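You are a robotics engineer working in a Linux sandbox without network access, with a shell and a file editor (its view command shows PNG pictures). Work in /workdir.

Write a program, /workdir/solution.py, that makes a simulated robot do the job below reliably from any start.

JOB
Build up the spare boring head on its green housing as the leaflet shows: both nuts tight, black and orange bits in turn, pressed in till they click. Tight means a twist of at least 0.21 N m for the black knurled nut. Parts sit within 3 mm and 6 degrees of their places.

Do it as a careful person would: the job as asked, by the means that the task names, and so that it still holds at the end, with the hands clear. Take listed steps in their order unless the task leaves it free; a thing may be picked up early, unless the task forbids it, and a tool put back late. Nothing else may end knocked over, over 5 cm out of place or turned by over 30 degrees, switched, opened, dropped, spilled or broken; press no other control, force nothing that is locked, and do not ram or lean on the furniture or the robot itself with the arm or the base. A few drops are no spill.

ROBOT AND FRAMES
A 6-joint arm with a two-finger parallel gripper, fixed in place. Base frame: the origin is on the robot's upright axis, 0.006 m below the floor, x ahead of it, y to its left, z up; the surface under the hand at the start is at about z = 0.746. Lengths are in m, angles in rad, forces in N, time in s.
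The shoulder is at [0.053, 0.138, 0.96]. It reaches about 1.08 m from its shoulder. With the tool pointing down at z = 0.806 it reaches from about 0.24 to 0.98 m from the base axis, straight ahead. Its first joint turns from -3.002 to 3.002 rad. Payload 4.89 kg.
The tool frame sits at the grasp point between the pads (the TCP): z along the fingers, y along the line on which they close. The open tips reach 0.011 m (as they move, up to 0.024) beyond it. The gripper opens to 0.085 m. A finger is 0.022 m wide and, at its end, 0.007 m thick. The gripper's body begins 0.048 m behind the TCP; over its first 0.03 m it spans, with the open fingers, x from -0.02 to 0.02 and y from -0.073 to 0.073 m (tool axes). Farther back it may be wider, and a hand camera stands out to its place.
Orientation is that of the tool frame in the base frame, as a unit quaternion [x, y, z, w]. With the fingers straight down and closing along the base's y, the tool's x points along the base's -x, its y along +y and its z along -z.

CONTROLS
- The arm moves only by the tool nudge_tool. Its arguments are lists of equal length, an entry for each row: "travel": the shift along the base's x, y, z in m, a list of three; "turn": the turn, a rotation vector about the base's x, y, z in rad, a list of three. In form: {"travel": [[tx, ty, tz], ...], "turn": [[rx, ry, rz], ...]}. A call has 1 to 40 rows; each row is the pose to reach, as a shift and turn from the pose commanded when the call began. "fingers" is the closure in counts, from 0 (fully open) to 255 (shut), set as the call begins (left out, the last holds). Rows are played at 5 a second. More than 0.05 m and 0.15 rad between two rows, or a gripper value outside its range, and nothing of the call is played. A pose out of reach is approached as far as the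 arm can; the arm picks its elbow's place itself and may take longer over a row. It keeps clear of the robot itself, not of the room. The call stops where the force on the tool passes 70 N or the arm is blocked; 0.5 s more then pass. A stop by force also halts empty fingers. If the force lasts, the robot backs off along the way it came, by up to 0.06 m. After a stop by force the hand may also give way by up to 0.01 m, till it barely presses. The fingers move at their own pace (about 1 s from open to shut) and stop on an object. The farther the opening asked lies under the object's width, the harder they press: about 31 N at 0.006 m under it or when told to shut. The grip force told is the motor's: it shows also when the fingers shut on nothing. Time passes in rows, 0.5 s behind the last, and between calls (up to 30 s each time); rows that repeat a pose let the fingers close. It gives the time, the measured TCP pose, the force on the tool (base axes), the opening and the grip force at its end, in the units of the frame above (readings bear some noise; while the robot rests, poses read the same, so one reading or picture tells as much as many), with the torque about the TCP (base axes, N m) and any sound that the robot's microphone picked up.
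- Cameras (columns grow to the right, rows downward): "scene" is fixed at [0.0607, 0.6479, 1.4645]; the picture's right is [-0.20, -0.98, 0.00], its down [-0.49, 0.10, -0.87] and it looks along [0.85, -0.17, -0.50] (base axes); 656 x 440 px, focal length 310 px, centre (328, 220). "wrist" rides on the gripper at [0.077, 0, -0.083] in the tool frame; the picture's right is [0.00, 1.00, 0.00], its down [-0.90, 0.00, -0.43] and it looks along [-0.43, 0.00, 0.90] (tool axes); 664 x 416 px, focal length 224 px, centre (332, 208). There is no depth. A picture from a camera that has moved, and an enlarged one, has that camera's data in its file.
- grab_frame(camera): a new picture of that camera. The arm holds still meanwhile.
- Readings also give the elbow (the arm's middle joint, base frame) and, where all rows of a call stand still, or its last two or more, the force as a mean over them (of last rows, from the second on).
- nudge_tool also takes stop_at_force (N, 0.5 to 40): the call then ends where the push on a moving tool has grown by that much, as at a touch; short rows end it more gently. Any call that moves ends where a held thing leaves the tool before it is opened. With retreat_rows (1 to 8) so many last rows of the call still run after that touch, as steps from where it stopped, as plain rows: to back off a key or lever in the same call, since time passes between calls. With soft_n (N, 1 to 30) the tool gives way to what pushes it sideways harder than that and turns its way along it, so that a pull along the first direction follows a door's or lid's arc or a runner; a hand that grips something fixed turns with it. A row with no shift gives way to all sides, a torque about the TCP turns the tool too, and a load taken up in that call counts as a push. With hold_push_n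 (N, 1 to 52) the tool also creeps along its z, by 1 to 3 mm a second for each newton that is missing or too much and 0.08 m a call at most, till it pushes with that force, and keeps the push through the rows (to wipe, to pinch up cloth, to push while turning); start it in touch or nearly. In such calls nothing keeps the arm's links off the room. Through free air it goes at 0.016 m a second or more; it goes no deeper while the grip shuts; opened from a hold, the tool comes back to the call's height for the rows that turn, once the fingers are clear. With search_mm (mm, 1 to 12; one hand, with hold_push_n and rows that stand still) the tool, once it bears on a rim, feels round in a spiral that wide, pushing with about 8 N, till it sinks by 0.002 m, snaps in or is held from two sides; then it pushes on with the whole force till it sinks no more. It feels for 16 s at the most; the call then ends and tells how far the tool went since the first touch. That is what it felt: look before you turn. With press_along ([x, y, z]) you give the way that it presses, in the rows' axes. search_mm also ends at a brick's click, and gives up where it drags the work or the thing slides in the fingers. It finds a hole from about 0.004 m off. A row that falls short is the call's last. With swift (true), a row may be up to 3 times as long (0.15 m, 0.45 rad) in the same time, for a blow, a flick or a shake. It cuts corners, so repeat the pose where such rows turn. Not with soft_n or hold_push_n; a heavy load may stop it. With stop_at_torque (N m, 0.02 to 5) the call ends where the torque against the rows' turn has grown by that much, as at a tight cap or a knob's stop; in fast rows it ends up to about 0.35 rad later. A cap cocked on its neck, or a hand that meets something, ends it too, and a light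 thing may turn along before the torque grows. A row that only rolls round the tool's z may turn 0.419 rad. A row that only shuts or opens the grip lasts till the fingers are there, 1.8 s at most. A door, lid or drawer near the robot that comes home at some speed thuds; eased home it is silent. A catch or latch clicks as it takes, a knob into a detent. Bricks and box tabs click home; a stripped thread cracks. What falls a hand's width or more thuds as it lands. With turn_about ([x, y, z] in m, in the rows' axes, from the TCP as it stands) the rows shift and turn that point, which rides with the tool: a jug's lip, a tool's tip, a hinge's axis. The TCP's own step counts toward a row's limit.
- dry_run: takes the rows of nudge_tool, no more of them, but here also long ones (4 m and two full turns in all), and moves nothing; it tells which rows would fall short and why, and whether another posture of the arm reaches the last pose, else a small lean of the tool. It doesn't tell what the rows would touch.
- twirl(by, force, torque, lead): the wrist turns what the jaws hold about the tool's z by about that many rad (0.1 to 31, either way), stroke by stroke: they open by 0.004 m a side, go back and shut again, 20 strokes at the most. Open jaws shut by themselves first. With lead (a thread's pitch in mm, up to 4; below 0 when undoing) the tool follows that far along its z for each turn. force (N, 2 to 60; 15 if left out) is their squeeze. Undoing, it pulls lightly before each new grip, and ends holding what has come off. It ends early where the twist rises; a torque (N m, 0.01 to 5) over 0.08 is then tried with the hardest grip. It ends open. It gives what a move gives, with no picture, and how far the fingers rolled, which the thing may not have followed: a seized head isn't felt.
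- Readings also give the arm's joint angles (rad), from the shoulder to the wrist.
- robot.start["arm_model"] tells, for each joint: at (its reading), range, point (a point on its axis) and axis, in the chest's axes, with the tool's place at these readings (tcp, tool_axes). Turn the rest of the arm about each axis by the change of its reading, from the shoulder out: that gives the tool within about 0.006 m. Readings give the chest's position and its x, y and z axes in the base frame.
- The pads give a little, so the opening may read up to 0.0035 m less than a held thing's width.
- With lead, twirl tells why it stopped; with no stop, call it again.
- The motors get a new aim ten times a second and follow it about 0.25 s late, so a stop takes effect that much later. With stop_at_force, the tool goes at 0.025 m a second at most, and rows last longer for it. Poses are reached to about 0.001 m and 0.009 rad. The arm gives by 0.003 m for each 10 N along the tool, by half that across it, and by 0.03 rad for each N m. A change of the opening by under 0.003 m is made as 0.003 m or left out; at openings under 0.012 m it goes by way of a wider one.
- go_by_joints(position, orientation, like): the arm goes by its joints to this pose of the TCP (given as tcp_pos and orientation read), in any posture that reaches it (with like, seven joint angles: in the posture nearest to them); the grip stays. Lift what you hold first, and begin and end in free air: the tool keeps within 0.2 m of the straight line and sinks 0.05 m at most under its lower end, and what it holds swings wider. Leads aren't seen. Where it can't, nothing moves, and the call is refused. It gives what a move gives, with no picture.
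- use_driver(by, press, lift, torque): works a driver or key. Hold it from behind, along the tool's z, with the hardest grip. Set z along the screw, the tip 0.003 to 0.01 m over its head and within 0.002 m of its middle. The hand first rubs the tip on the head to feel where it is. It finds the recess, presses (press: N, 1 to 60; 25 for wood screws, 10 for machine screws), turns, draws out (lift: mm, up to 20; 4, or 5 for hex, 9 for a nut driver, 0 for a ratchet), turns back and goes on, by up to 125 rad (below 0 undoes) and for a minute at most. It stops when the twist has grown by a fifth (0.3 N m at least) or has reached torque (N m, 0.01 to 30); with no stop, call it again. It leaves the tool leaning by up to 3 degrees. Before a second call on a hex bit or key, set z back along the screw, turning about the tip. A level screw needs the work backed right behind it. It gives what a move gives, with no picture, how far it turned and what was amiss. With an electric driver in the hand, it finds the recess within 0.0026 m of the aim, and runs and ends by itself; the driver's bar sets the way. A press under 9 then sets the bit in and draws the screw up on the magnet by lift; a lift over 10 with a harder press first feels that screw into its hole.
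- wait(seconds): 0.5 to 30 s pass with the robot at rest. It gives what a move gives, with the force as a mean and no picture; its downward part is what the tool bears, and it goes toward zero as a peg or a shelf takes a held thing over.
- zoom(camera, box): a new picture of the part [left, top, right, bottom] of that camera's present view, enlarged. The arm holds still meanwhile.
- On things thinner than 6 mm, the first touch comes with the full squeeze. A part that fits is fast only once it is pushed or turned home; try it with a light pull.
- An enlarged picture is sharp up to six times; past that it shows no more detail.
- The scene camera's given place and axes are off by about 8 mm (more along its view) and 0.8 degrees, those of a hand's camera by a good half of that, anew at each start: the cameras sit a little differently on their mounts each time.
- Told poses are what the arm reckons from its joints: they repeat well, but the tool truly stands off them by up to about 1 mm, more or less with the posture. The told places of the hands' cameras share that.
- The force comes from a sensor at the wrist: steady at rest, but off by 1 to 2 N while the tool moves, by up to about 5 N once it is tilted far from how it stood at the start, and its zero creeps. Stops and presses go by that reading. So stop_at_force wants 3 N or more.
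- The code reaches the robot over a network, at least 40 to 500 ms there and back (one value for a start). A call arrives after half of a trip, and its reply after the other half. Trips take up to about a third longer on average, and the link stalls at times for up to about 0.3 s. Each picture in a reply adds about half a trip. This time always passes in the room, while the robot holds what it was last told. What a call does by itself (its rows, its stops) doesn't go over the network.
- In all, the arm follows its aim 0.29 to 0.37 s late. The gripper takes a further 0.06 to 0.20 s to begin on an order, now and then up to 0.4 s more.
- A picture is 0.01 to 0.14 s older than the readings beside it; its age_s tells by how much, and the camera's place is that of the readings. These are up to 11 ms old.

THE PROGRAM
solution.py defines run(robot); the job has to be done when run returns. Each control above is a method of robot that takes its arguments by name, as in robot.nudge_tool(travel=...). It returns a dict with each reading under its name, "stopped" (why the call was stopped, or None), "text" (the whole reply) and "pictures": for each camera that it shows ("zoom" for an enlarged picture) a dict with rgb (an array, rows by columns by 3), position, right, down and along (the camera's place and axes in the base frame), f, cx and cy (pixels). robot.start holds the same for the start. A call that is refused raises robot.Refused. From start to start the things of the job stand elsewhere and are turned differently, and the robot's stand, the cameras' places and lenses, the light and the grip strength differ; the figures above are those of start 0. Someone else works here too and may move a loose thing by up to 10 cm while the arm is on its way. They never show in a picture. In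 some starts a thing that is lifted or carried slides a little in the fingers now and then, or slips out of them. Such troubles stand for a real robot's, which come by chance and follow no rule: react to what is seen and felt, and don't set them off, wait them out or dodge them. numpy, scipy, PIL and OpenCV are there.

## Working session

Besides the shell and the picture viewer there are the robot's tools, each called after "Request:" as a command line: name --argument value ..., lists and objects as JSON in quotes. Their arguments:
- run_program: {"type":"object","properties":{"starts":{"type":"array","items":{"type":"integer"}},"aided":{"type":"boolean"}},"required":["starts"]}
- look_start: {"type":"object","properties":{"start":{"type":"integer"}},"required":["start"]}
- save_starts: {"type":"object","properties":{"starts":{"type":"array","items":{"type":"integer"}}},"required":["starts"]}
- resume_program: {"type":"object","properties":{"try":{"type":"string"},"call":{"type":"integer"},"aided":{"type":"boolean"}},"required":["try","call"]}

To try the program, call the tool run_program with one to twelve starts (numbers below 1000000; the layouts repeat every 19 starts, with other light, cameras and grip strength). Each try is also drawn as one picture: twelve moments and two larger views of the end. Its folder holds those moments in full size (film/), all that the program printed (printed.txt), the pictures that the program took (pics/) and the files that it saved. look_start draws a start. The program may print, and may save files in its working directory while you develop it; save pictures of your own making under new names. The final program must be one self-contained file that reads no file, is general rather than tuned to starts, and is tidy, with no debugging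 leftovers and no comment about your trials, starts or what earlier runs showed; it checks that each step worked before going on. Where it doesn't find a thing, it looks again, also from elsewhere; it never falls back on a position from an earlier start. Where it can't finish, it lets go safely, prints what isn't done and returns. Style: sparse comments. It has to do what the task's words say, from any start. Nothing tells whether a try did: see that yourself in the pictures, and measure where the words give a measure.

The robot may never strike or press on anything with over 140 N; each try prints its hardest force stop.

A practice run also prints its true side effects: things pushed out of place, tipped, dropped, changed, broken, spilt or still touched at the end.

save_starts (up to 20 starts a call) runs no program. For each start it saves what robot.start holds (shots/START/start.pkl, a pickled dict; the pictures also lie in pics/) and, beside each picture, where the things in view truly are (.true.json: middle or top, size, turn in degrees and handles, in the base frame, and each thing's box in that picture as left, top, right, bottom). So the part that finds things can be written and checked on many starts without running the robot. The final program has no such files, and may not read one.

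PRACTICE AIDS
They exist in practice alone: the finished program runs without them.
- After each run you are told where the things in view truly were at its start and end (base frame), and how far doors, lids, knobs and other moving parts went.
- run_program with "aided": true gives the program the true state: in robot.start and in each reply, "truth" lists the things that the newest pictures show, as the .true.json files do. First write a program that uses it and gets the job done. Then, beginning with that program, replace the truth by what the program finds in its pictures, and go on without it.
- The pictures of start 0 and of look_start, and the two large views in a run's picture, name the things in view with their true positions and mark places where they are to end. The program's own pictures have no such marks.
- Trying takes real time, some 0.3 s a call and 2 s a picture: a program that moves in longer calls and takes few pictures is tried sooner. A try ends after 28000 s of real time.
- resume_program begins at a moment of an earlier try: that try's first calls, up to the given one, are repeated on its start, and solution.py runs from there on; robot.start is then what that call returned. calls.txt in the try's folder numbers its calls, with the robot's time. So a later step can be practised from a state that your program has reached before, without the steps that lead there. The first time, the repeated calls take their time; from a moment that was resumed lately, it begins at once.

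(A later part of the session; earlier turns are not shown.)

```bash
cd /workdir && cat src/50_hand.py
```

```text
def crowding(clearance):
    return np.where(clearance < 0.001, np.inf, 1.5 * np.maximum(1 - clearance / 0.0075, 0) ** 2)


def next_rest(shape, lean):
    """The best way in which a part held at this lean can be set down: 0 upright, 1 lying, 2 upside down."""
    return np.argmax(abs(lean - shape.rests) < MOST_SLANT + 0.05)


@lru_cache(maxsize=None)
def round_holds(shape):
    """Ways to hold a turned part across its gripped cylinder, in the part's frame, and the pads' lines of contact."""
    line = np.arange(*shape.grip[1:], MM)[:, None] * UP
    tip = tip_length(shape.width)
    shut_hand = hand_cloud(round(shape.width / MM) + 3)
    holds = []
    for lean in span(np.pi, np.pi / 24)[1:]:
        corner = 0.011 * (abs(np.cos(lean)) + abs(np.sin(lean)))
        usual = np.interp(abs(lean), (1.0, 2.1), (shape.tips + corner, shape.grip[2] - 0.002 - corner))
        R, detour = tool(0, lean), abs(lean) > shape.lean
        rest = detour * next_rest(shape, abs(lean) + 0.05)
        askew = (abs(lean) - shape.rests[rest]) ** 2
        effort = 1.2 * rest + 0.2 * (lean != 0) + 0.25 * askew + detour * (0.6 + 0.35 * askew)
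        for deeper, outward in product((0, 0.003, 0.006, -0.004, -0.008), np.arange(0, 0.01, 0.0015) if lean else [0]):
            hand = Pose(UP * (usual - deeper) + EX * np.sign(lean) * outward + R[:, 2] * (0.011 - tip), R)
            x, _, z = hand.local(line).T
            contact = hand.local(line)[(abs(x) < 0.011) & (z < tip) & (z > tip - 0.037)]
            if len(contact) >= 5 and shape.distance(hand.apply(shut_hand)).min() > 0.001:
                cost = effort + 15 * abs(deeper) + 5 * outward + 2 / min(len(contact), 16)
                holds += [(cost, rest, spin(yaw) @ hand.p, spin(yaw) @ R, np.linspace(contact[0], contact[-1], 5))
                          for yaw in span(np.pi, np.pi / 18)[1:]]
    return [np.array(column) for column in zip(*holds)]


def round_grasps(shape, pose, worst_rest=2):
    """The costs of taking a turned part as it lies, in rising order, and the hand poses for it."""
    axis, tip = pose.R[:, 2], tip_length(shape.width)
    part = Pose(pose.p, spin(np.arctan2(axis[1], axis[0])) @ rot(EY * pose.tilt))
    costs, rests, ps, Rs, contacts = round_holds(shape)
    ps, Rs = part.apply(ps), part.R @ Rs
    gx, gy, gz = -Rs[:, 2].T
    slant = np.arccos(np.clip(gz, -1, 1))
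    x, _, z = contacts.T
    depth = np.minimum((tip - z) / np.maximum(gz, 1e-6), (0.011 - x * np.sign(gx)) / (abs(gx) + 1e-6)).max(0)
    costs = costs + 0.5 * slant ** 2 + 2 * gy ** 2 + 1.5 * np.clip(1 - depth / 0.01, 0, 1) ** 2
    lowest = ps[:, 2] - tip * gz - 0.011 * abs(gx) - (shape.width / 2 + 0.01) * abs(gy)
    usable = np.flatnonzero((slant < MOST_SLANT) & (lowest > 0.0005) & (rests <= worst_rest))
    usable = usable[np.argsort(costs[usable])]
    return costs[usable], Poses(ps[usable], Rs[usable])


def cover_grasps(pose):
    ways = grid(span(0.04, 0.01), (0.0025, 0.0045), (0, np.pi)).reshape(-1, 3)
    return abs(ways) @ (15, 50, 0), Poses.of(pose @ Pose(EX * along + UP * (tips + tip_length(COVER.width)), tool(yaw))
                                             for along, tips, yaw in ways)


class Load:
    """A held part, and how its edges looked from the wrist when it was gripped."""

    def __init__(self, arm, part):
        self.arm, self.shape, self.width = arm, part.shape, part.shape.width
        self.check()
        grip = arm.measured.inverse() @ part.pose
        R = rot(EY * np.arctan2(grip.R[0, 2], grip.R[2, 2]))
        held = UP * self.shape.grip[1:].mean()
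        self.grip = Pose(grip.apply(held) * (1, 0, 1) - R @ held, R)
        self.target = self.grip.apply(self.shape.middle)
        self.first_down = -arm.measured.R[2]

        view, pose = self.view(), self.pose
        edges = view.edges(1.4)
        rows, columns = np.nonzero((np.linalg.norm(edges, axis=2) * view.free > 0.6)[::2, ::2])
        rays = view.rays(2.0 * np.c_[columns, rows]) @ pose.R
        points = pose.local(view.eye) + 0 * rays
        for _ in range(25):
            gaps = self.shape.distance(points) - 0.0007
            points += rays * gaps[:, None]
        hits = np.flatnonzero(gaps < 0.0002)
        hits = hits[::1 + len(hits) // 1000]
        self.marks, self.edges = points[hits], edges[2 * rows[hits], 2 * columns[hits]]

    @property
    def pose(self):
        return self.arm.measured @ self.grip

    @property
    def lean(self):
        return np.pi - self.grip.tilt

    def view(self):
        return self.arm.close_up(self.arm.measured.apply(self.target), min(self.shape.size + 0.014, 0.075))

    def check(self):
        self.arm.play([self.arm.pose] * 2)
        if not max(self.width - 0.0045, 0.002) < self.arm.width < self.width + 0.0025:
            raise Mishap(f"the {self.shape.name} isn't properly in the fingers")

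    def likeness(self):
        """How well the marks match a new picture if the part has sunk and swung between the pads: (score, grip)."""
        view, hand = self.view(), self.arm.measured
        pads = UP * (tip_length(self.shape.width) - 0.008)
        sinks = np.concatenate([(span(0.012, 0.0003) + 0.009)[:, None] * down for down in (self.first_down, -hand.R[2])])

        def best(grip, shifts):
            points = hand.apply(grip.apply(self.marks) + shifts[:, None])
            scores = (view.sample(view.edges(1.4), points) * self.edges).sum((1, 2)) / ((self.edges ** 2).sum() + 1)
            return scores.max(), grip.shifted(shifts[scores.argmax()])

        moved = []
        for step in range(-15, 16):
            R = rot(EY * step * 0.0007 / self.shape.size)
            score, grip = best(Pose(pads - R @ pads, R) @ self.grip, sinks)
            moved.append((score - 0.015 * abs(step), grip))
        return best(self.grip, span(0.0006, 0.0003)[:, None] * UP), max(moved, key=first)

    def has_slid(self):
        self.check()
        (still, _), (moved, grip) = self.likeness()
        slid = moved > max(still + 0.1, 0.2)
        if slid:
            self.grip = grip
        return slid


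class Hand:
    """Carries parts about without touching anything else."""

    def __init__(self, arm, world):
        self.arm, self.world = arm, world
        self.load = self.opening = None

    def cloud(self, opening=None):
        points = hand_cloud(round((opening or self.arm.width) / MM))
        if self.load and not opening:
            return np.concatenate([points, self.load.grip.apply(self.load.shape.cloud)])
        return points

    def room(self, points, without=()):
        return np.minimum(self.world.distance(points, without), 6 * (points[..., 2] - 0.001))

    def clearance(self, poses, opening=None, without=()):
        """With an opening given, only the bare hand counts."""
        poses = Poses.of(poses)
        wrist = self.arm.posture(poses)[2]
        return min(self.room(poses.apply(self.cloud(opening)), without).min(),
                   min(self.world.distance(wrist, limit=0.1).min(), wrist[..., 2].min()) - WRIST_RADIUS)

    def raised(self, pose, floor):
        return pose.shifted(UP * max(floor - pose.apply(self.cloud())[:, 2].min(), 0))

    def route(self, goal, detour):
        """The legs of the lowest clear way up, across and down to the goal, or None."""
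        arm = self.arm
        for floor in (TRAVEL_FLOOR, 0.092, 0.108, 0.13, 0.165, 0.21, 0.28):
            stops = [arm.pose, self.raised(arm.pose, floor), self.raised(goal, floor), goal]
            across = arm.path(*stops[1:3], step=0.015)
            if detour:
                halfway = across[len(across) // 2]
                stops.insert(2, halfway.shifted(detour * unit(at_height(halfway.p - arm.shoulder, 0))))
                across = arm.path(*stops[1:3], step=0.015) + arm.path(*stops[2:4], step=0.015)
            if all(self.clearance(across[k:k + 4]) > (0.015 if self.load else 0.008) for k in range(0, len(across), 4)):
                return [arm.path(a, b, 0.03 if self.load else 0.045) for a, b in zip(stops, stops[1:])
                        if not (np.allclose(a.p, b.p) and np.allclose(a.R, b.R))]
        return None

    def travel(self, goal, onward=None):
        """Goes to the goal; False, with no move, if there is no clear way there and on to the onward pose."""
        for detour in (0, -0.12, 0.12):
            legs = self.route(goal, detour)
            if legs is not None and self.arm.can_follow(sum(legs, []) + self.arm.path(goal, onward or goal)):
                for leg in legs:
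                    self.follow(leg)
                return True
        return False

    def follow(self, poses, **options):
        if not self.arm.play(poses, **options):
            if self.load:
                self.load.check()
            raise Mishap("the arm was stopped on its way")

    def rise(self, floor=TRAVEL_FLOOR):
        self.arm.go(self.raised(self.arm.pose, floor), step=0.03)

    def settle(self, goal, point):
        """Comes down to the goal, taking out the sideways error at a point that rides with the tool.

        The shoulder moves in coarse steps, so the wrist makes the corrections.
        """
        aim = goal
        for k in range(4):
            self.follow(self.arm.path(self.arm.pose, aim.shifted(UP * 0.0015 * (3 - k)), 0.01))
            error = at_height(goal.apply(point) - self.arm.measured.apply(point), 0) / (k + 1)
            lever = aim.R @ (point + WRIST_LENGTH * UP)
            R = rot(swing(unit(lever), unit(lever + error))) @ aim.R
            aim = Pose(aim.apply(point) + error - R @ point, R)

    def ranked(self, costs, poses, width, without=()):
        """Of the hand poses, distinct ones that are clear and in reach, the best first: (pose, opening)."""
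        arm = self.arm
        fine, roll, _ = arm.posture(poses)
        fine &= arm.posture(Poses(poses.p + UP * 0.085, poses.R))[0]
        if not fine.any():
            return
        costs = costs + 0.01 * abs(roll - arm.posture(arm.pose)[1]) + 0.03 * np.maximum(abs(roll) - 1.7, 0)
        costs, poses = costs[fine] + [[0], [0.15]], poses.some(fine)
        openings = width + 0.012, width + 0.006
        estimates = costs + [crowding(self.room(poses.apply(fingertips(opening)), without).min(1)) for opening in openings]
        checked = np.zeros(costs.shape, bool)
        while estimates.min() < np.inf and checked.sum() < 4000:
            k = np.unravel_index(estimates.argmin(), costs.shape)
            pose, opening = Pose(*poses.some(k[1])), openings[k[0]]
            way_in = [pose.shifted(UP * z) for z in (0.008, 0.016, 0.028, 0.045)]
            if not checked[k]:
                checked[k], estimates[k] = True, costs[k] + crowding(self.clearance([pose], opening, without))
                estimates[~checked] += 0.0003
            elif self.clearance(way_in, opening) < 0.001:
                estimates[k] = np.inf
            else:
                yield pose, opening
                estimates[:, (abs(poses.p - pose.p).max(1) < 0.02) & (abs(poses.R - pose.R).max((1, 2)) < 0.2)] = np.inf

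    def grasps(self, part):
        options = cover_grasps(part.pose) if part.shape is COVER else round_grasps(part.shape, part.pose)
        return self.ranked(*options, part.shape.width, without=[part])

    def puts(self, places):
        """Hand poses that put the load at one of the places, turned any way about the upright."""
        yaws = (0, np.pi) if self.load.shape is COVER else span(np.pi, np.pi / 12)[1:]
        poses = [Pose(place.p, spin(yaw) @ place.R) @ self.load.grip.inverse() for place in places for yaw in yaws]
        costs = 0.03 * (np.arange(len(poses)) // len(yaws))
        return self.ranked(costs, Poses.of(poses), self.load.shape.width) if poses else []

    def take(self, part, grasp):
        arm = self.arm
        self.settle(Pose(at_height(grasp.p, arm.pose.p[2] - 0.008), grasp.R), np.zeros(3))
        self.world.parts.remove(part)
        self.follow(arm.path(arm.pose, arm.pose.shifted(UP * (grasp.p - arm.measured.p)), 0.01), stop_at_force=8)
        arm.set_fingers(0)
        self.load = Load(arm, part)

    def bring(self, places, entry, accept=lambda pose: True):
        """Carries the load to just over where it first meets one of the places; False if there is no way."""
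        for _ in range(4):
            puts = (put for put in self.puts(places) if accept(put[0] @ self.load.grip))
            for goal, self.opening in islice(puts, 20):
                if self.travel(goal.shifted(UP * (entry + 0.02)), goal):
                    break
            else:
                return False
            if not self.load.has_slid():
                self.settle(goal.shifted(UP * (entry + 0.006)), self.load.grip.p)
                return True
        return False

    def lower(self, level, force=6):
        """Goes straight down till the load bears; gives its height over the level."""
        self.arm.shift(UP * (level - 0.001 - force / 2000 - self.load.pose.p[2]), step=0.004, stop_at_force=force)
        self.load.check()
        return self.load.pose.p[2] - level

    def insert(self, level, short=0.0025):
        """Lowers the load into its place, feeling round for the way in where it sticks."""
        arm = self.arm
        for width in (0, 2, 5):
            if width:
                arm.play([arm.pose] * 2, hold_push_n=8, search_mm=width, press_along=[0, 0, -1])
                arm.shift(UP * 0.001)
            if self.lower(level) > short:
                self.load.has_slid()
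            if self.load.pose.p[2] - level < short:
                return True
        return False

    def release(self):
        """Lets go of the load where it is."""
        part = Part(self.load.shape, self.load.pose, guessed=True)
        self.arm.set_fingers(self.opening)
        self.load = None
        self.world.parts.append(part)
        return part

    def free_spots(self):
        spots = grid(np.arange(-0.4, 0.31, 0.035), np.arange(-0.15, 0.17, 0.035)).reshape(-1, 3)
        room = self.world.distance(spots + UP * 0.008, limit=0.1)
        cost = (-8 * room + 0.5 * flat_distance(spots, self.arm.pose.p)
                + 5 * np.clip(abs(flat_distance(spots, self.arm.shoulder) - 0.62) - 0.16, 0, None))
        return spots[room > 0.03][np.argsort(cost[room > 0.03])[:25]]

    def free_holes(self):
        feet = [foot for foot in RACK_FEET if self.world.distance(foot + UP * 0.04) > 0.0165
                and self.arm.posture(Pose(foot + UP * 0.16, tool(np.pi / 2)))[0]]
        return sorted(feet, key=lambda foot: flat_distance(foot, self.arm.pose.p))

    def lay_down(self, rest, improving):
        """Sets the load on the bench; if improving, only where the next grasp can bring it nearer to upright."""
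        shape = self.load.shape
        R = min((rot(EY * shape.rests[rest]) @ spin(turn) for turn in (0, np.pi)),
                key=lambda R: (R @ self.load.grip.R.T)[2, 2])
        level = -(shape.cloud @ R[2]).min()

        def can_be_improved(pose):
            grasps = map(Pose, *round_grasps(shape, pose.shifted(-UP * 0.005), rest - 1)[1].some(slice(4)))
            return any(self.arm.posture(grasp)[0] and self.arm.posture(grasp.shifted(UP * 0.1))[0]
                       and self.clearance([grasp.shifted(UP * 0.003)], shape.width + 0.012) > 0.012 for grasp in grasps)

        places = [Pose(at_height(spot, level + 0.005), R) for spot in self.free_spots()]
        if not self.bring(places, 0, lambda pose: self.world.distance(pose.apply(shape.cloud)).min() > 0.012
                          and (not improving or can_be_improved(pose))):
            return False
        self.lower(level - 0.003, force=4)
        return True

    def park(self):
        """Sets the load down so that it can be taken better: as near to upright as the hand can slant."""
        shape = self.load.shape
        if shape is COVER:
            down = self.bring([Pose(RAILS)], 0.004) and self.lower(RAILS[2]) < 0.02
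        else:
            rest = next_rest(shape, self.load.lean)
            if shape in (NUT, BUSH):
                down = rest == 0 and self.lay_down(0, False)
            else:
                down = rest == 0 and self.bring(list(map(Pose, self.free_holes())), 0.018) and self.insert(RACK_FEET[0, 2], 0.008)
            down = down or any(self.lay_down(k, improving) for k in range(max(rest, 1), 3) for improving in (True, False))
        if not down:
            raise GiveUp(f"there is no place to set the {shape.name} down")
        part = self.release()
        self.rise()
        return part
```

```bash
cd /workdir && cat src/60_eyes.py
```

```text
class Eyes:
    """Finds the fixture and keeps the stock of parts up to date."""

    def __init__(self, arm, world, hand):
        self.arm, self.world, self.hand = arm, world, hand

    def look(self, target, radius, distance, yaw=np.pi / 2, pitch=0.0, ahead=0.01):
        """A picture of the target from as near the wanted direction as the arm manages."""
        if self.arm.width < 0.08:
            self.arm.set_fingers(FULLY_OPEN)
        changes = product(span(2.8, 0.35), span(0.75, 0.15))
        for turn, nod in sorted(changes, key=lambda change: 0.6 * abs(change[0]) + abs(change[1])):
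            R = tool(yaw + turn, pitch + nod)
            pose = self.hand.raised(Pose(target - R @ (ahead, 0, distance), R), TRAVEL_FLOOR)
            if self.arm.posture(pose)[0] and self.hand.clearance([pose]) > 0.012 and self.hand.travel(pose):
                return self.arm.close_up(target, radius)
        return None

    def locate_fixture(self):
        arm = self.arm
        all_round = span(np.pi, 0.052)
        for shift in ((0, 0, 0.1), (-0.1, 0.15, 0), (0.1, -0.3, 0), (0, 0.15, 0)):
            score, frame = find_fixture(arm.view("scene"), all_round)
            if score < 0.45:
                score, frame = find_fixture(arm.view(), all_round)
            if score > 0.45:
                break
            arm.shift(np.array(shift))
        else:
            raise GiveUp("the green housing wasn't found")
        arm.frame = frame
        arm.go(Pose(np.array([0, -0.04, 0.3]), tool(np.pi / 2)), fingers=0)
        _, arm.frame = find_fixture(arm.view().place(np.zeros(4), arm.mount), frame[3] + span(0.16, 0.02))

    def calibrate(self):
        """Sees the bores from all round, to fix both the bench frame and the camera's seat on the hand."""
        arm, sightings = self.arm, []

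        def misfit(x):
            errors = [(view.place(x[:4], x[4:]).on_level(pixels, holes[:, 2]) - holes)[:, :2].ravel() / MM
                      for view, holes, pixels in sightings]
            return np.concatenate(errors + [15 * x[4:], [15 * (x[2] - ROUGH_BENCH_Z)]])

        def sight(view, shifts, yaws):
            rims = [fit_hole(view, guess, BORE_RADIUS) for guess in match_holes(view, BORES, BORE_RADIUS, shifts, yaws)]
            found = [k for k, rim in enumerate(rims) if rim is not None]
            if len(found) >= 3:
                sightings.append((view, BORES[found], view.project(np.array([rims[k] for k in found]))))
                x = least_squares(misfit, np.r_[arm.frame, arm.mount], loss="soft_l1", f_scale=0.3, x_scale=MM).x
                arm.frame, arm.mount = x[:4], x[4:]

        far = grid(span(0.04, 0.002), span(0.03, 0.002), span(0.04, 0.008)), span(0.06, 0.02)
        near = grid(span(0.012, 0.001), span(0.012, 0.001)), [0]
        sight(arm.close_up(BORES[2], 0.09), *far)
        for along, yaw, pitch, distance, ahead in CALIBRATION_LOOKS:
            view = self.look(BORES[2] + EX * along, 0.075, distance, np.radians(yaw), pitch, ahead)
            if view:
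                sight(view, *(near if sightings else far))
        if len(sightings) < 6 or np.median(abs(misfit(np.r_[arm.frame, arm.mount]))) > 0.35:
            raise GiveUp("the housing's bores couldn't be measured")

    def survey(self, targets):
        views = [self.look(np.array([x, y, 0]), 0.195, 0.26, ahead=0.04) for x, y, *_ in targets]
        return [view for view in views if view]

    def missing(self, shape):
        return STOCK[shape] - sum(part.shape is shape for part in self.world.parts)

    def admit(self, shape, fits):
        for score, pose in sorted(fits, key=first, reverse=True):
            if score > SURE and self.missing(shape) and self.world.has_room(shape, pose):
                self.world.parts.append(Part(shape, pose))

    def unexplained(self, views):
        return [view.without(self.world.parts) for view in views]

    def take_stock(self, views):
        """Forgets loose parts that the pictures no longer show, and notes those that stand upright."""
        world = self.world
        for part in [part for part in world.parts if not part.fitted]:
            near = best_views(views, part.middle)
            if len(near) > 1 and rate(part.shape, refine(part.shape, part.pose, near, SLIDING, (1, 1)), near) < 0.55:
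                world.parts.remove(part)
        for shape in filter(self.missing, STOCK):
            feet = [RAILS] if shape is COVER else [] if shape in (NUT, BUSH) else list(RACK_FEET)
            reaches = [0.002] * len(feet)
            if shape in (SPINDLE, NUT, BUSH):
                feet += [at_height(spot, 0) for spot in world.spots(shape.colour, views, 35)]
            masked = self.unexplained(views)
            sights = [best_views(masked, foot + shape.middle) for foot in feet]
            self.admit(shape, [fit_standing(shape, near, foot, reach)
                               for foot, near, reach in zip(feet, sights, reaches + [0.012] * 35) if len(near) > 1])

    def inspect(self, shape, middle):
        """Fits a part that may lie in any way, from close pictures round it; gives a score and its pose."""
        outward = np.arctan2(*(middle - self.arm.shoulder)[1::-1])
        views = [self.look(middle, shape.size * 0.7 + 0.035, 0.1 + shape.size / 2, outward + turn, -0.1)
                 for turn in (-1.5, 0, 1.5)]
        views = self.unexplained([view for view in views if view])
        if len(views) < 2:
            return 0, None
        return fit_anyhow(shape, views, middle, self.world)

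    def refind(self, part):
        self.world.parts.remove(part)
        score, pose = self.inspect(part.shape, part.middle)
        if score < SURE:
            raise Mishap(f"the {part.shape.name} is no longer where it was")
        part.pose, part.guessed = pose, False
        self.world.parts.append(part)

    def confirm(self, part):
        """A last look from just over the part; gives its pose, or None if it isn't as expected."""
        shape, pose = part.shape, part.pose
        views = [self.arm.close_up(part.middle, min(shape.size + 0.025, 0.1))]
        if not part.stands:
            return pose if rate(shape, refine(shape, pose, views, SLIDING, (1, 1)), views) > 0.55 else None
        ways = [pose, pose @ Pose(UP * shape.height, DOWN)] if shape in (NUT, BUSH) else [pose]
        score, pose = max((fit_standing(shape, views, way.p, 0.008, way.R) for way in ways), key=first)
        return pose if score > 0.6 else None

    def hunt(self, shape, views):
        """Looks for parts that have fallen over or lie on something."""
        masked = self.unexplained(views)
        sights = [(spot, best_views(masked, spot, 3)) for spot in self.world.spots(shape.colour, views, 10)]
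        fits = [fit_anyhow(shape, near, spot, self.world) for spot, near in sights if len(near) > 1]
        for score, pose in sorted(fits, key=first, reverse=True)[:3]:
            if score > 0.45 and self.missing(shape) and self.world.has_room(shape, pose):
                self.admit(shape, [self.inspect(shape, pose.apply(shape.middle))])

    def search(self, views):
        self.take_stock(views)
        for shape in filter(self.missing, STOCK):
            self.hunt(shape, views)

    def search_near(self, place):
        targets = [np.clip(place[:2] + offset, (-0.36, -0.1), (0.3, 0.16))
                   for offset in ((-0.09, -0.04), (0, 0.07), (0.09, -0.04))]
        self.search(self.survey(targets))
        if any(map(self.missing, STOCK)):
            self.search(self.survey(SURVEY))

    def heights(self, seats):
        """For each seat, the pose of the part that stands in it or just over it, or None."""
        poses = []
        for group in [[seat] for seat in seats] if seats[0].shape is NUT else [seats]:
            middles = np.array([seat.foot + seat.shape.middle for seat in group])
            radius = 0.4 * np.ptp(middles[:, 0]) + 0.7 * group[0].shape.size + 0.015
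            views = [self.look(middles.mean(0), radius, 0.13, yaw, -0.3) for yaw in (1.1, 2.04)]
            views = [view for view in views if view]
            if not views:
                raise GiveUp("the housing can't be seen")
            for seat in group:
                shifts = grid(span(0.001, 0.0005), span(0.001, 0.0005), np.arange(-0.003, 0.04, 0.0005)).reshape(-1, 3)
                pose = Pose(seat.foot + shifts[match(seat.shape, Pose(seat.foot), views, shifts=shifts).argmax()])
                pose = refine(seat.shape, pose, views, FREE if seat.shape is COVER else FREE[:3], (0.8, 0.5, 0.5))
                poses.append(pose if rate(seat.shape, pose, views) > 0.42 else None)
        return poses
```

```bash
cd /workdir && cat src/70_job.py
```

```text
@dataclass(eq=False)
class Seat:
    """The place of a part's foot, how far over it the part first meets something, and where the fingers stop."""
    shape: object
    foot: np.ndarray
    entry: float
    short: float = 0.0
    slack: float = 0.0025
    part: Part = None
    done: bool = False

    def is_filled(self):
        if not self.part:
            return False
        errors = self.part.pose.apply(self.shape.cloud) - self.shape.cloud - self.foot
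        return abs(errors).max() < 0.0028 and errors[:, 2].max() < self.slack


class Job:
    def __init__(self, robot):
        self.arm, self.world = Arm(robot), World()
        self.hand = Hand(self.arm, self.world)
        self.eyes = Eyes(self.arm, self.world, self.hand)
        self.steps = [
            [Seat(SPINDLE, at_height(bore, 0.020), 0.018) for bore in BORES[::-1]],
            [Seat(COVER, UP * 0.052, 0.038, 0.002)],
            [Seat(NUT, at_height(stud, 0.062), 0.012, 0.007) for stud in STUDS],
            [Seat(BUSH, at_height(bore, 0.053), 0.037, 0.007, 0.0012) for bore in BORES],
            [Seat((BLACK_BIT, ORANGE_BIT)[k % 2], at_height(bore, 0.072), 0.018, 0.007) for k, bore in enumerate(BORES)]]

    def build(self):
        self.eyes.locate_fixture()
        self.eyes.calibrate()
        views = self.eyes.survey(SURVEY)
        self.world.find_leaflet(views)
        self.eyes.search(views)
        for seats in self.steps:
            self.fill(seats)

    def fill(self, seats):
        upset = False
        for _ in range(20):
            try:
                if upset:
                    self.recover(seats)
                upset = False
                for seat in seats:
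                    if not seat.done:
                        self.install(seat)
                if self.review(seats):
                    return
            except Mishap as mishap:
                print(f"Trying again: {mishap}.")
                upset = True
        raise GiveUp("too many attempts went wrong")

    def recover(self, seats):
        place = self.arm.pose.p
        self.let_go()
        if any(flat_distance(place, seat.foot) < 0.08 for seat in seats):
            self.review(seats)
        if any(map(self.eyes.missing, STOCK)):
            self.eyes.search_near(place)

    def let_go(self):
        """Empties the hand without dropping anything, and lifts it clear."""
        arm, hand = self.arm, self.hand
        if hand.load and arm.width > 0.003:
            hand.load.width = arm.width
            hand.park()
        arm.set_fingers(min(max(arm.width, 0.02) + 0.008, FULLY_OPEN))
        hand.load = None
        hand.rise(0.1)

    def review(self, seats):
        """Looks whether the parts sit in their seats; True if all are done."""
        for seat, pose in zip(seats, self.eyes.heights(seats)):
            if seat.part in self.world.parts:
                self.world.parts.remove(seat.part)
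            seat.part = Part(seat.shape, pose, fitted=True) if pose and self.eyes.missing(seat.shape) else None
            if seat.part:
                self.world.parts.append(seat.part)
            seat.done = seat.is_filled() and (seat.done or seat.shape in (SPINDLE, COVER, BUSH))
        return all(seat.done for seat in seats)

    def install(self, seat):
        hand = self.hand
        self.arm.heard.clear()
        if seat.shape in (SPINDLE, COVER) or not seat.part:
            self.fetch(seat)
            if not hand.insert(seat.foot[2], seat.shape.loose):
                raise Mishap(f"the {seat.shape.name} didn't go in")
        if seat.shape is NUT:
            self.tighten(seat)
        elif seat.shape in (BLACK_BIT, ORANGE_BIT):
            self.press_home(seat)
        elif hand.load:
            self.leave(seat)
        else:
            self.twist_home(seat)
        seat.part.pose, seat.done = Pose(seat.foot), True
        hand.rise(seat.foot[2] + seat.shape.height + 0.01)

    def leave(self, seat):
        seat.part = self.hand.release()
        seat.part.fitted = True

    def fetch(self, seat):
        """Brings a part to its seat, setting it down and taking it anew until the grip suits."""
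        part, seat.part = seat.part or self.next_loose(seat.shape), None
        for _ in range(7):
            self.pick(part)
            place = Pose(seat.foot + UP * seat.short)
            if self.hand.load.lean < seat.shape.lean + 0.03 and self.hand.bring([place], seat.entry - seat.short):
                return
            part = self.hand.park()
        raise Mishap(f"the {seat.shape.name} couldn't be gripped in a useful way")

    def next_loose(self, shape):
        for offset in ((0, 0), (0.05, 0.04), None):
            loose = [part for part in self.world.parts if part.shape is shape and not part.fitted]
            plans = [(part, *plan) for part in loose for plan in islice(self.hand.grasps(part), 1)]
            rooms = [(min(self.hand.clearance([grasp], opening, [part]), 0.009) + 0.001 * part.pose.tilt
                      - 0.001 * flat_distance(part.middle, self.arm.shoulder), part)
                     for part, grasp, opening in plans]
            if rooms:
                return max(rooms, key=first)[1]
            if offset:
                self.eyes.search(self.eyes.survey(np.add(SURVEY, offset)))
        raise GiveUp(f"no {shape.name} was found where the hand can take it")

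    def pick(self, part):
        if part.guessed and not part.stands:
            self.eyes.refind(part)
        for _ in range(4):
            if part.stands:
                part.square_up()
            grasp, before = self.approach(part), part.pose
            seen = self.eyes.confirm(part)
            if not seen:
                self.eyes.refind(part)
                continue
            part.pose = seen
            if np.linalg.norm(seen.p - before.p) < 0.0025:
                return self.hand.take(part, seen @ before.inverse() @ grasp)
        self.world.parts.remove(part)
        raise Mishap(f"the {part.shape.name} can't be seen clearly")

    def approach(self, part):
        """Brings the open fingers over the part; gives the grasp that lies below them."""
        floor = max(part.pose.apply(part.shape.cloud)[:, 2].max() + 0.02, TRAVEL_FLOOR)
        for grasp, self.hand.opening in islice(self.hand.grasps(part), 20):
            self.arm.set_fingers(self.hand.opening)
            if self.hand.travel(self.hand.raised(grasp, floor), grasp):
                return grasp
        self.world.parts.remove(part)
        raise Mishap(f"the hand can't get at the {part.shape.name}")

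    def straddle(self, seat, tips, opening):
        """Brings the empty fingers down either side of a part that stands in its seat."""
        arm, hand = self.arm, self.hand
        poses = Poses.of(Pose(at_height(seat.foot, tips + tip_length(opening)), tool(yaw)) for yaw in (0, np.pi))
        arm.set_fingers(opening)
        for goal, _ in hand.ranked(np.zeros(2), poses, seat.shape.width, without=[seat.part]):
            if hand.travel(goal.shifted(UP * 0.045)):
                return hand.follow(arm.path(arm.pose, goal, 0.01), stop_at_force=8)
        raise GiveUp(f"the hand can't get at the {seat.shape.name}")

    def tighten(self, seat):
        arm, hand = self.arm, self.hand
        lowest = seat.foot[2] + 0.008
        if hand.load:
            seat.part, hand.load = Part(NUT, hand.load.pose, fitted=True), None
            self.world.parts.append(seat.part)
        else:
            self.straddle(seat, lowest + 0.002, 0.04)
        for turn in (6, 20, 20, 20, 20, 20):
            arm.take(arm.robot.twirl(by=turn, lead=1.5, torque=NUT_TWIST), adopt=True)
            stopped = arm.reply["stopped"]
            arm.go(Pose(at_height(seat.foot, lowest + 0.002 + tip_length(NUT.width)), tool(lean_and_yaw(arm.pose.R)[1])))
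            if stopped and self.bears_twist():
                return
        raise Mishap("the nut didn't come tight")

    def bears_twist(self):
        """Grips the nut hard and turns it little by little; True once the wrist feels the twist that makes it tight."""
        arm = self.arm
        arm.turn(max(arm.posture(arm.pose)[1] - 2, 0), hold=2)
        zero = arm.twist
        arm.set_fingers(0)
        for _ in range(25):
            lacking = NUT_TWIST - (arm.twist - zero)
            if lacking < 0.02:
                break
            arm.turn(-0.003 - 0.04 * lacking)
        arm.set_fingers(0.038)
        return lacking < 0.05

    def twist_home(self, seat):
        """Eases a bush that binds in the cover down, by twisting it to and fro under a light push."""
        arm = self.arm
        self.straddle(seat, max(seat.part.pose.p[2], seat.foot[2]) + 0.0115, 0.038)
        arm.set_fingers(0)
        sweep = 0.44 * np.sin(np.linspace(0, 2 * np.pi, 21))
        arm.play([Pose(arm.pose.p, spin(angle) @ arm.pose.R) for angle in sweep], hold_push_n=8)
        arm.shift(UP * (seat.foot[2] + 0.008 + tip_length(BUSH.width) - arm.pose.p[2]), step=0.003, stop_at_force=12)
        arm.set_fingers(0.037)
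        seat.slack = Seat.slack

    def press_home(self, seat):
        """Presses a bit in till it clicks: by its collar first, then with the fingertips on its shoulder."""
        arm, hand = self.arm, self.hand
        if hand.load:
            hand.lower(seat.foot[2], force=18)
            self.leave(seat)
        for force in (30, 40, 50):
            if any(sound in heard for heard in arm.heard for sound in ("snap", "click")):
                return
            self.straddle(seat, seat.foot[2] + 0.046, 0.02)
            arm.set_fingers(0)
            arm.play([arm.pose] * 12, hold_push_n=force)
            arm.set_fingers(0.02)
        if arm.measured.p[2] - tip_length(0.006) > seat.foot[2] + 0.038:
            raise Mishap("the bit didn't click in")

    def withdraw(self):
        self.let_go()
        self.hand.rise(0.18)
        self.hand.travel(Pose(np.array([0, -0.1, 0.28]), tool(np.pi / 2)))


def run(robot):
    job = Job(robot)
    try:
        job.build()
    except (GiveUp, Mishap, robot.Refused) as reason:
        print(f"Stopping: {reason}.")
    try:
        job.withdraw()
    except (GiveUp, Mishap, robot.Refused) as reason:
        print(f"The hand couldn't be cleared: {reason}.")
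    left = Counter(seat.shape.name for seats in job.steps for seat in seats if not seat.done)
    print("Not fitted: " + ", ".join(f"{count} x {name}" for name, count in left.items()) if left
          else "The boring head is built up.")
```

```bash
cd /workdir && cat dev/data.py dev/rec.py dev/trace.py dev/drop.py dev/lg.sh dev/ed.py dev/build.py; ls dev; ls -d */ ; ls -t dev/*.py | head -5
```

```text
import sys,glob,pickle,subprocess
subprocess.run(['python3','/workdir/dev/build.py'])
sys.path.insert(0,'/workdir/dev')
from sol import *
import sol
np.set_printoptions(suppress=True,linewidth=200)
def load_events(path):
    ev = pickle.load(open(path, 'rb'))
    for e in ev:
        if e[0] != 'note':
            for p in e[2]['pictures'].values(): p['rgb'] = cv2.imdecode(p['rgb'], cv2.IMREAD_COLOR)
    return ev
class D:
    def __init__(s,d):
        s.d=d; ev=load_events(d+'/events.pkl'); s.ev=ev; s.survey=[]; s.close=[]; s.all={}
        for e in ev:
            if e[0]=='note':
                if e[1]=='cal': s.frame,s.mount=e[2]['frame'],e[2]['mount']
                if e[1]=='survey': s.survey.append(View(pic,s.frame,s.mount))
                if e[1]=='close': s.close.append((View(pic,s.frame,s.mount),e[2]['t']))
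                if e[1]=='truth': s.T=e[2]['T']
            else:
                for t in e[2].get('truth') or []: s.all[t['name'],tuple(t['centre'])]=t
                for p in e[2]['pictures'].values(): pic=p
    def loc(s,t): return rot(-UP*s.frame[3])@(np.array(t['centre'])-s.frame[:3])
DIRS=sorted(glob.glob('/workdir/runs/009_*')+glob.glob('/workdir/runs/010_*'),key=lambda d:int(d.split('start')[1]))
def save(ims,out,cols,scale=1):
    ims=[cv2.resize(np.clip(i,0,255).astype(np.uint8),None,fx=scale,fy=scale,interpolation=cv2.INTER_AREA) for i in ims]
    h=max(i.shape[0] for i in ims);w=max(i.shape[1] for i in ims)
    W=np.zeros((h*((len(ims)+cols-1)//cols),w*cols,3),np.uint8)
    for k,i in enumerate(ims):
        if i.ndim==2: i=i[...,None]
        W[k//cols*h:k//cols*h+i.shape[0],k%cols*w:k%cols*w+i.shape[1]]=i
    cv2.imwrite('/workdir/'+out,W[...,::-1])
SH={'spindle':SPINDLE,'nut':NUT,'bush':BUSH,'black bor':BLACK_BIT,'orange':ORANGE_BIT,'cover':COVER}
def shape_of(t): return [v for k,v in SH.items() if k in t['name']][0]
def draw(view,items,im=None,k=1):
    im=cv2.resize(view.rgb.astype(np.uint8),None,fx=k,fy=k,interpolation=cv2.INTER_CUBIC) if im is None else im
    for it in items:
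        sh,pose=it[:2]; col=it[2] if len(it)>2 else (255,0,255)
        pts,px,n=seen_outline(sh,pose,view)
        for p,f in zip(px,view.read(view.free,px)):
            if f>.5: cv2.circle(im,tuple((((p+.5)*k-.5)*16).astype(int).tolist()),16,col,-1,cv2.LINE_AA,4)
    return im
def label(im,s): cv2.putText(im,s,(3,14),0,.5,(255,255,0),1); return im
class Run:
    """Pictures of a recorded try by call number."""
    def __init__(s,d):
        s.ev=[];s.notes=[]
        for e in pickle.load(open(d+'/events.pkl','rb')):
            if e[0]=='note':
                s.notes.append((len(s.ev)-1,e[1],e[2]))
                if e[1]=='cal': s.frame,s.mount=e[2]['frame'],e[2]['mount']
            else: s.ev.append(e)
    def reading(s,n):
        while s.ev[n][0]=='dry_run' or 'tcp_pos' not in s.ev[n][2]: n-=1
        return s.ev[n][2]
    def hand(s,n):
        r=s.reading(n); t=spin(-s.frame[3])
        return Pose(t@(r['tcp_pos']-s.frame[:3]),t@Rotation.from_quat(r['orientation']).as_matrix())
    def view(s,n):
        p=next(iter(s.ev[n][2]['pictures'].values())); p=dict(p,rgb=cv2.imdecode(p['rgb'],1))
        v=View(p,s.frame,s.mount).hide_fingers(s.hand(n),s.reading(n)['width']); v.n=n
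        return v
    def views(s,lo,hi): return [s.view(n) for n in range(lo,min(hi+1,len(s.ev))) if s.ev[n][0] in('zoom','grab_frame')]
class FakeArm(Arm):
    """An arm that only pretends, for planning tests."""
    def __init__(s,frame):
        s.frame=frame; s.mount=np.zeros(6); s.heard=[]; s.reply={'chest position':np.array([0,0,.96]),'width':.03}; s.aim=s.to_base(Pose(np.array([0,-.05,.2]),tool(1.57)))
    measured=property(lambda s:s.pose)
    def can_follow(s,poses): return True
    def play(s,poses,**o): s.aim=s.to_base(poses[-1]); return True
    def set_fingers(s,w): s.reply['width']=w
# ---- development only ----
import pickle as _pickle, traceback as _tb, time as _time, os as _os
REPLAY = None
BUDGET = 1700
class Recorder:
    def __init__(s, robot, replay=None):
        s._r = robot; s.Refused = robot.Refused; s.start = robot.start; s.events = []; s.queue = []; s.t = 0
        if replay:
            ev = load_events(replay[0]); s.start = ev[0][2]; s.queue = [e for e in ev[1:] if e[0] != 'note'][:replay[1]]
        s.events.append(('start', {}, s._pack(s.start)))
    def _pack(s, r):
        r = dict(r)
        r['pictures'] = {k: dict(p, rgb=cv2.imencode('.png', p['rgb'], [cv2.IMWRITE_PNG_COMPRESSION, 1])[1]) for k, p in (r.get('pictures') or {}).items()}
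        return r
    def note(s, tag, **kw): s.events.append(('note', tag, kw))
    def __getattr__(s, name):
        def call(**kw):
            if s.queue:
                n, k, r = s.queue.pop(0)
                assert n == name, ('replay diverged', len(s.events), n, name)
                if 'travel' in k and (len(k['travel']) != len(kw['travel']) or not np.allclose(k['travel'], kw['travel'], atol=1e-3)): print('replay differs at', s.n())
            else:
                if s.t > BUDGET: raise RuntimeError('dev budget')
                r = getattr(s._r, name)(**kw)
            s.events.append((name, kw, s._pack(r))); s.t = r.get('time', s.t)
            if r.get('truth'): s.truth = r['truth']
            if r.get('heard'): dbg('HEARD', r['heard'])
            if r.get('stopped') and 'as much as was asked' not in r['stopped']: dbg('STOPPED', r['stopped'][:150])
            for k in r:
                if k.startswith('out of reach'): dbg('SHORT', k, r[k])
            return r
        return call
    def n(s): return sum(e[0] != 'note' for e in s.events) - 1
def load_events(path):
    ev = _pickle.load(open(path, 'rb'))
    for e in ev:
        if e[0] != 'note':
            for p in e[2]['pictures'].values(): p['rgb'] = cv2.imdecode(p['rgb'], cv2.IMREAD_COLOR)
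    return ev
_REC = None
def _f(x):
    if isinstance(x, Pose): return '(%s ax %s)' % (np.round(x.p * 1000, 1), np.round(x.R[:, 2], 3))
    if isinstance(x, (float, np.floating, np.ndarray)): return str(np.round(x, 4))
    return str(x)
_LOG = []
def dbg(*a):
    _LOG.append('[%d %.0fs] ' % (_REC.n(), _REC.t) + ' '.join(_f(x) for x in a))
    if _os.environ.get('OFFLINE'): print(_LOG[-1])
_run = run
def run(robot):
    global _REC
    np.set_printoptions(suppress=True, linewidth=200)
    _REC = Recorder(robot, REPLAY)
    t0 = _time.process_time()
    try:
        _run(_REC)
    except Exception:
        print(_tb.format_exc()[-1500:])
    finally:
        print(_os.getcwd()[-30:], 'calls', _REC.n(), 'time', _REC.t, 'cpu', round(_time.process_time() - t0))
        if not _os.environ.get('OFFLINE'):
            _pickle.dump(_REC.events, open('events.pkl', 'wb')); open('dbg.txt', 'w').write('\n'.join(_LOG) + '\n')
def _trace(cls, name, show=None, pre=None):
    f = getattr(cls, name)
    def g(self, *a, **k):
        if pre: dbg('>', name, *pre(self, *a, **k))
        r = f(self, *a, **k)
        if show: dbg(name, *show(self, r, *a, **k))
        return r
    setattr(cls, name, g)
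def _hp(p):
    if p is None: return 'None'
    l, y = lean_and_yaw(p.R)
    return '(%s yaw %.0f slant %.0f)' % (np.round(p.p * 1000, 1), np.degrees(y), np.degrees(np.linalg.norm(l)))
def _stock(e):
    _REC.note('world', parts=[(p.shape.name, tuple(p.pose), p.fitted) for p in e.world.parts], leaflet=tuple(e.world.leaflet))
    return [{s.name: e.missing(s) for s in STOCK if e.missing(s)}]
def _cal(s, r): _REC.note('cal', frame=s.arm.frame, mount=s.arm.mount); return s.arm.frame, s.arm.mount * 1000
_trace(Eyes, 'calibrate', _cal)
_trace(Eyes, 'take_stock', lambda s, r, v: ['missing'] + _stock(s))
_trace(Eyes, 'inspect', lambda s, r, sh, m: (sh.name, m, *r, *_stock(s)))
_trace(Eyes, 'heights', lambda s, r, seats: [None if p is None else np.round((p.p - q.foot) * 1000, 1) for p, q in zip(r, seats)] + [np.round(_RATES[-len(seats):], 2)])
def _pk(s, p): _stock(s.eyes); return p.shape.name, p.pose
_trace(Job, 'pick', pre=_pk)
def _tk(s, r, p, g):
    _REC.note('take', shape=p.shape.name, pose=tuple(p.pose), grip=tuple(s.load.grip))
    return round(_RATES[-1], 2), np.round(p.pose.p * 1000, 1), _hp(g), 'clear', round(s.clearance([g], s.opening) * 1000, 1), 'w', s.arm.width, 'grip', np.round(s.load.grip.p * 1000, 1), 'lean %.0f' % np.degrees(s.load.lean)
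_trace(Hand, 'take', _tk)
def _sl(s, r):
    (a, _), (b, g) = r
    return ('%.2f %.2f' % (a, b), len(s.marks)) + (('SLID', np.round((g.p - s.grip.p) * 1000, 1), round(np.degrees(rotvec(g.R @ s.grip.R.T)[1]), 1)) if b > max(a + .1, .2) else ())
_trace(Load, 'likeness', _sl)
_trace(Hand, 'settle', lambda s, r, g, pt: (_hp(g), np.round((s.arm.measured.apply(pt) - g.apply(pt)) * 1000, 1)))
_trace(Hand, 'lower', lambda s, r, level, force=6: (force, 'left %.1f' % (r * 1000), np.round(s.load.pose.p * 1000, 1), np.round(s.arm.force, 1)))
_trace(Hand, 'park', lambda s, r: (r.pose,))
_trace(Job, 'bears_twist', lambda s, r: (r, [(e[2]['ft_torque'][2], e[2]['joint angles'][-1]) for e in _REC.events[-8:] if e[0] != 'note']))
_trace(Job, 'recover', pre=lambda s, seats: ('MISHAP', _WHY[-1], _hp(s.arm.pose), s.arm.width))
_WHY = []
Mishap.__init__ = lambda s, why: _WHY.append(why)
_trace(Eyes, 'confirm', lambda s, r, p: (r, np.round(_RATES[-2:], 2)))
_trace(Job, 'twist_home', lambda s, r, seat: ([round((e[2]['tcp_pos'][2] - s.arm.frame[2]) * 1000, 1) for e in _REC.events[-5:] if e[0] != 'note'],))
_RATES = []
_rate = rate
def rate(*a):
    _RATES.append(float(_rate(*a))); return _RATES[-1]
# development only: lets parts fall to practise the recovery
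DROP = {'spindle': .3, 'cover': .7, 'nut': .3, 'bush': .25, 'black bit': .5, 'orange bit': .5}
_rng = np.random.default_rng()
_follow, _take0 = Hand.follow, Hand.take
def _take1(s, part, grasp):
    _take0(s, part, grasp)
    s.leg = 0; s.drop_at = int(_rng.random() < .3) if _rng.random() < DROP[part.shape.name] and part.pose.tilt < .01 and not getattr(s, 'dropped', 0) else -1
    s.dropped = 0
def _follow1(s, poses, **o):
    if s.load:
        s.leg += 1
        if s.leg - 1 == s.drop_at:
            _follow(s, poses[:1 + _rng.integers(len(poses))] if s.drop_at else poses, **o)
            dbg('DROPPING', s.load.shape.name, s.load.pose); s.dropped = 1
            s.arm.play([s.arm.pose.shifted(np.r_[_rng.normal(0, .002, 2), 0]) for _ in range(4)], fingers=int(255 * (1 - (s.load.shape.width + .004) / FULLY_OPEN)))
            s.arm.set_fingers(0); s.load.check()
    return _follow(s, poses, **o)
Hand.follow, Hand.take = _follow1, _take1
BUDGET = 2400
#!/bin/bash
# usage: lg.sh RUN FROM TO [grep -v pattern]
sed 's/np.float64//g; s/  */ /g; s/\[ /[/g; s/ ax \[0. 0. 1.\]//; s/ slant 0//; s/; the commanded pose.*//' /workdir/runs/$1/dbg.txt | awk -v a=$2 -v b=$3 '{n=substr($1,2)+0; if(n>=a&&n<=b)print}' | grep -Ev "${4:-zzzz}" | cut -c1-210
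def sub(f,*pairs):
    f='/workdir/src/'+f if '/' not in f else f
    s=open(f).read()
    for a,b in pairs:
        assert a in s,(f,a)
        s=s.replace(a,b)
    open(f,'w').write(s)
def between(f,a,b,new):
    f='/workdir/src/'+f if '/' not in f else f
    s=open(f).read(); i=s.index(a); j=s.index(b,i+1) if b else len(s)
    open(f,'w').write(s[:i]+new+s[j:])
import glob,sys
s=''.join(open(f).read() for f in sorted(glob.glob('/workdir/src/*.py')))
open('/workdir/dev/sol.py','w').write(s)
if len(sys.argv)>1:
    for f in sys.argv[1:]:
        if f!='final': s+='\n\n'+open(f).read()
    open('/workdir/solution.py','w').write(s)
ba0.npz
ba0.py
base0.py
body.npy
body.pkl
build.py
data.py
drop.py
ed.py
exp1.py
exp2.py
exp3.py
geo1.py
geo2.py
geo3.py
geo4.py
geo5.py
lg.sh
rec.py
replay.py
sol.py
t1.py
t10.py
t11.py
t12.py
t13.py
t14.py
t15.py
t16.py
t17.py
t18.py
t19.py
t2.py
t20.py
t21.py
t22.py
t23.py
t24.py
t3.py
t4.py
t5.py
t6.py
t7.py
t8.py
t9.py
t_fix.py
trace.py
vis0.py
worlds.pkl
dev/
pics/
runs/
shots/
src/
start0/
dev/sol.py
dev/t22.py
dev/rec.py
dev/trace.py
dev/drop.py
```

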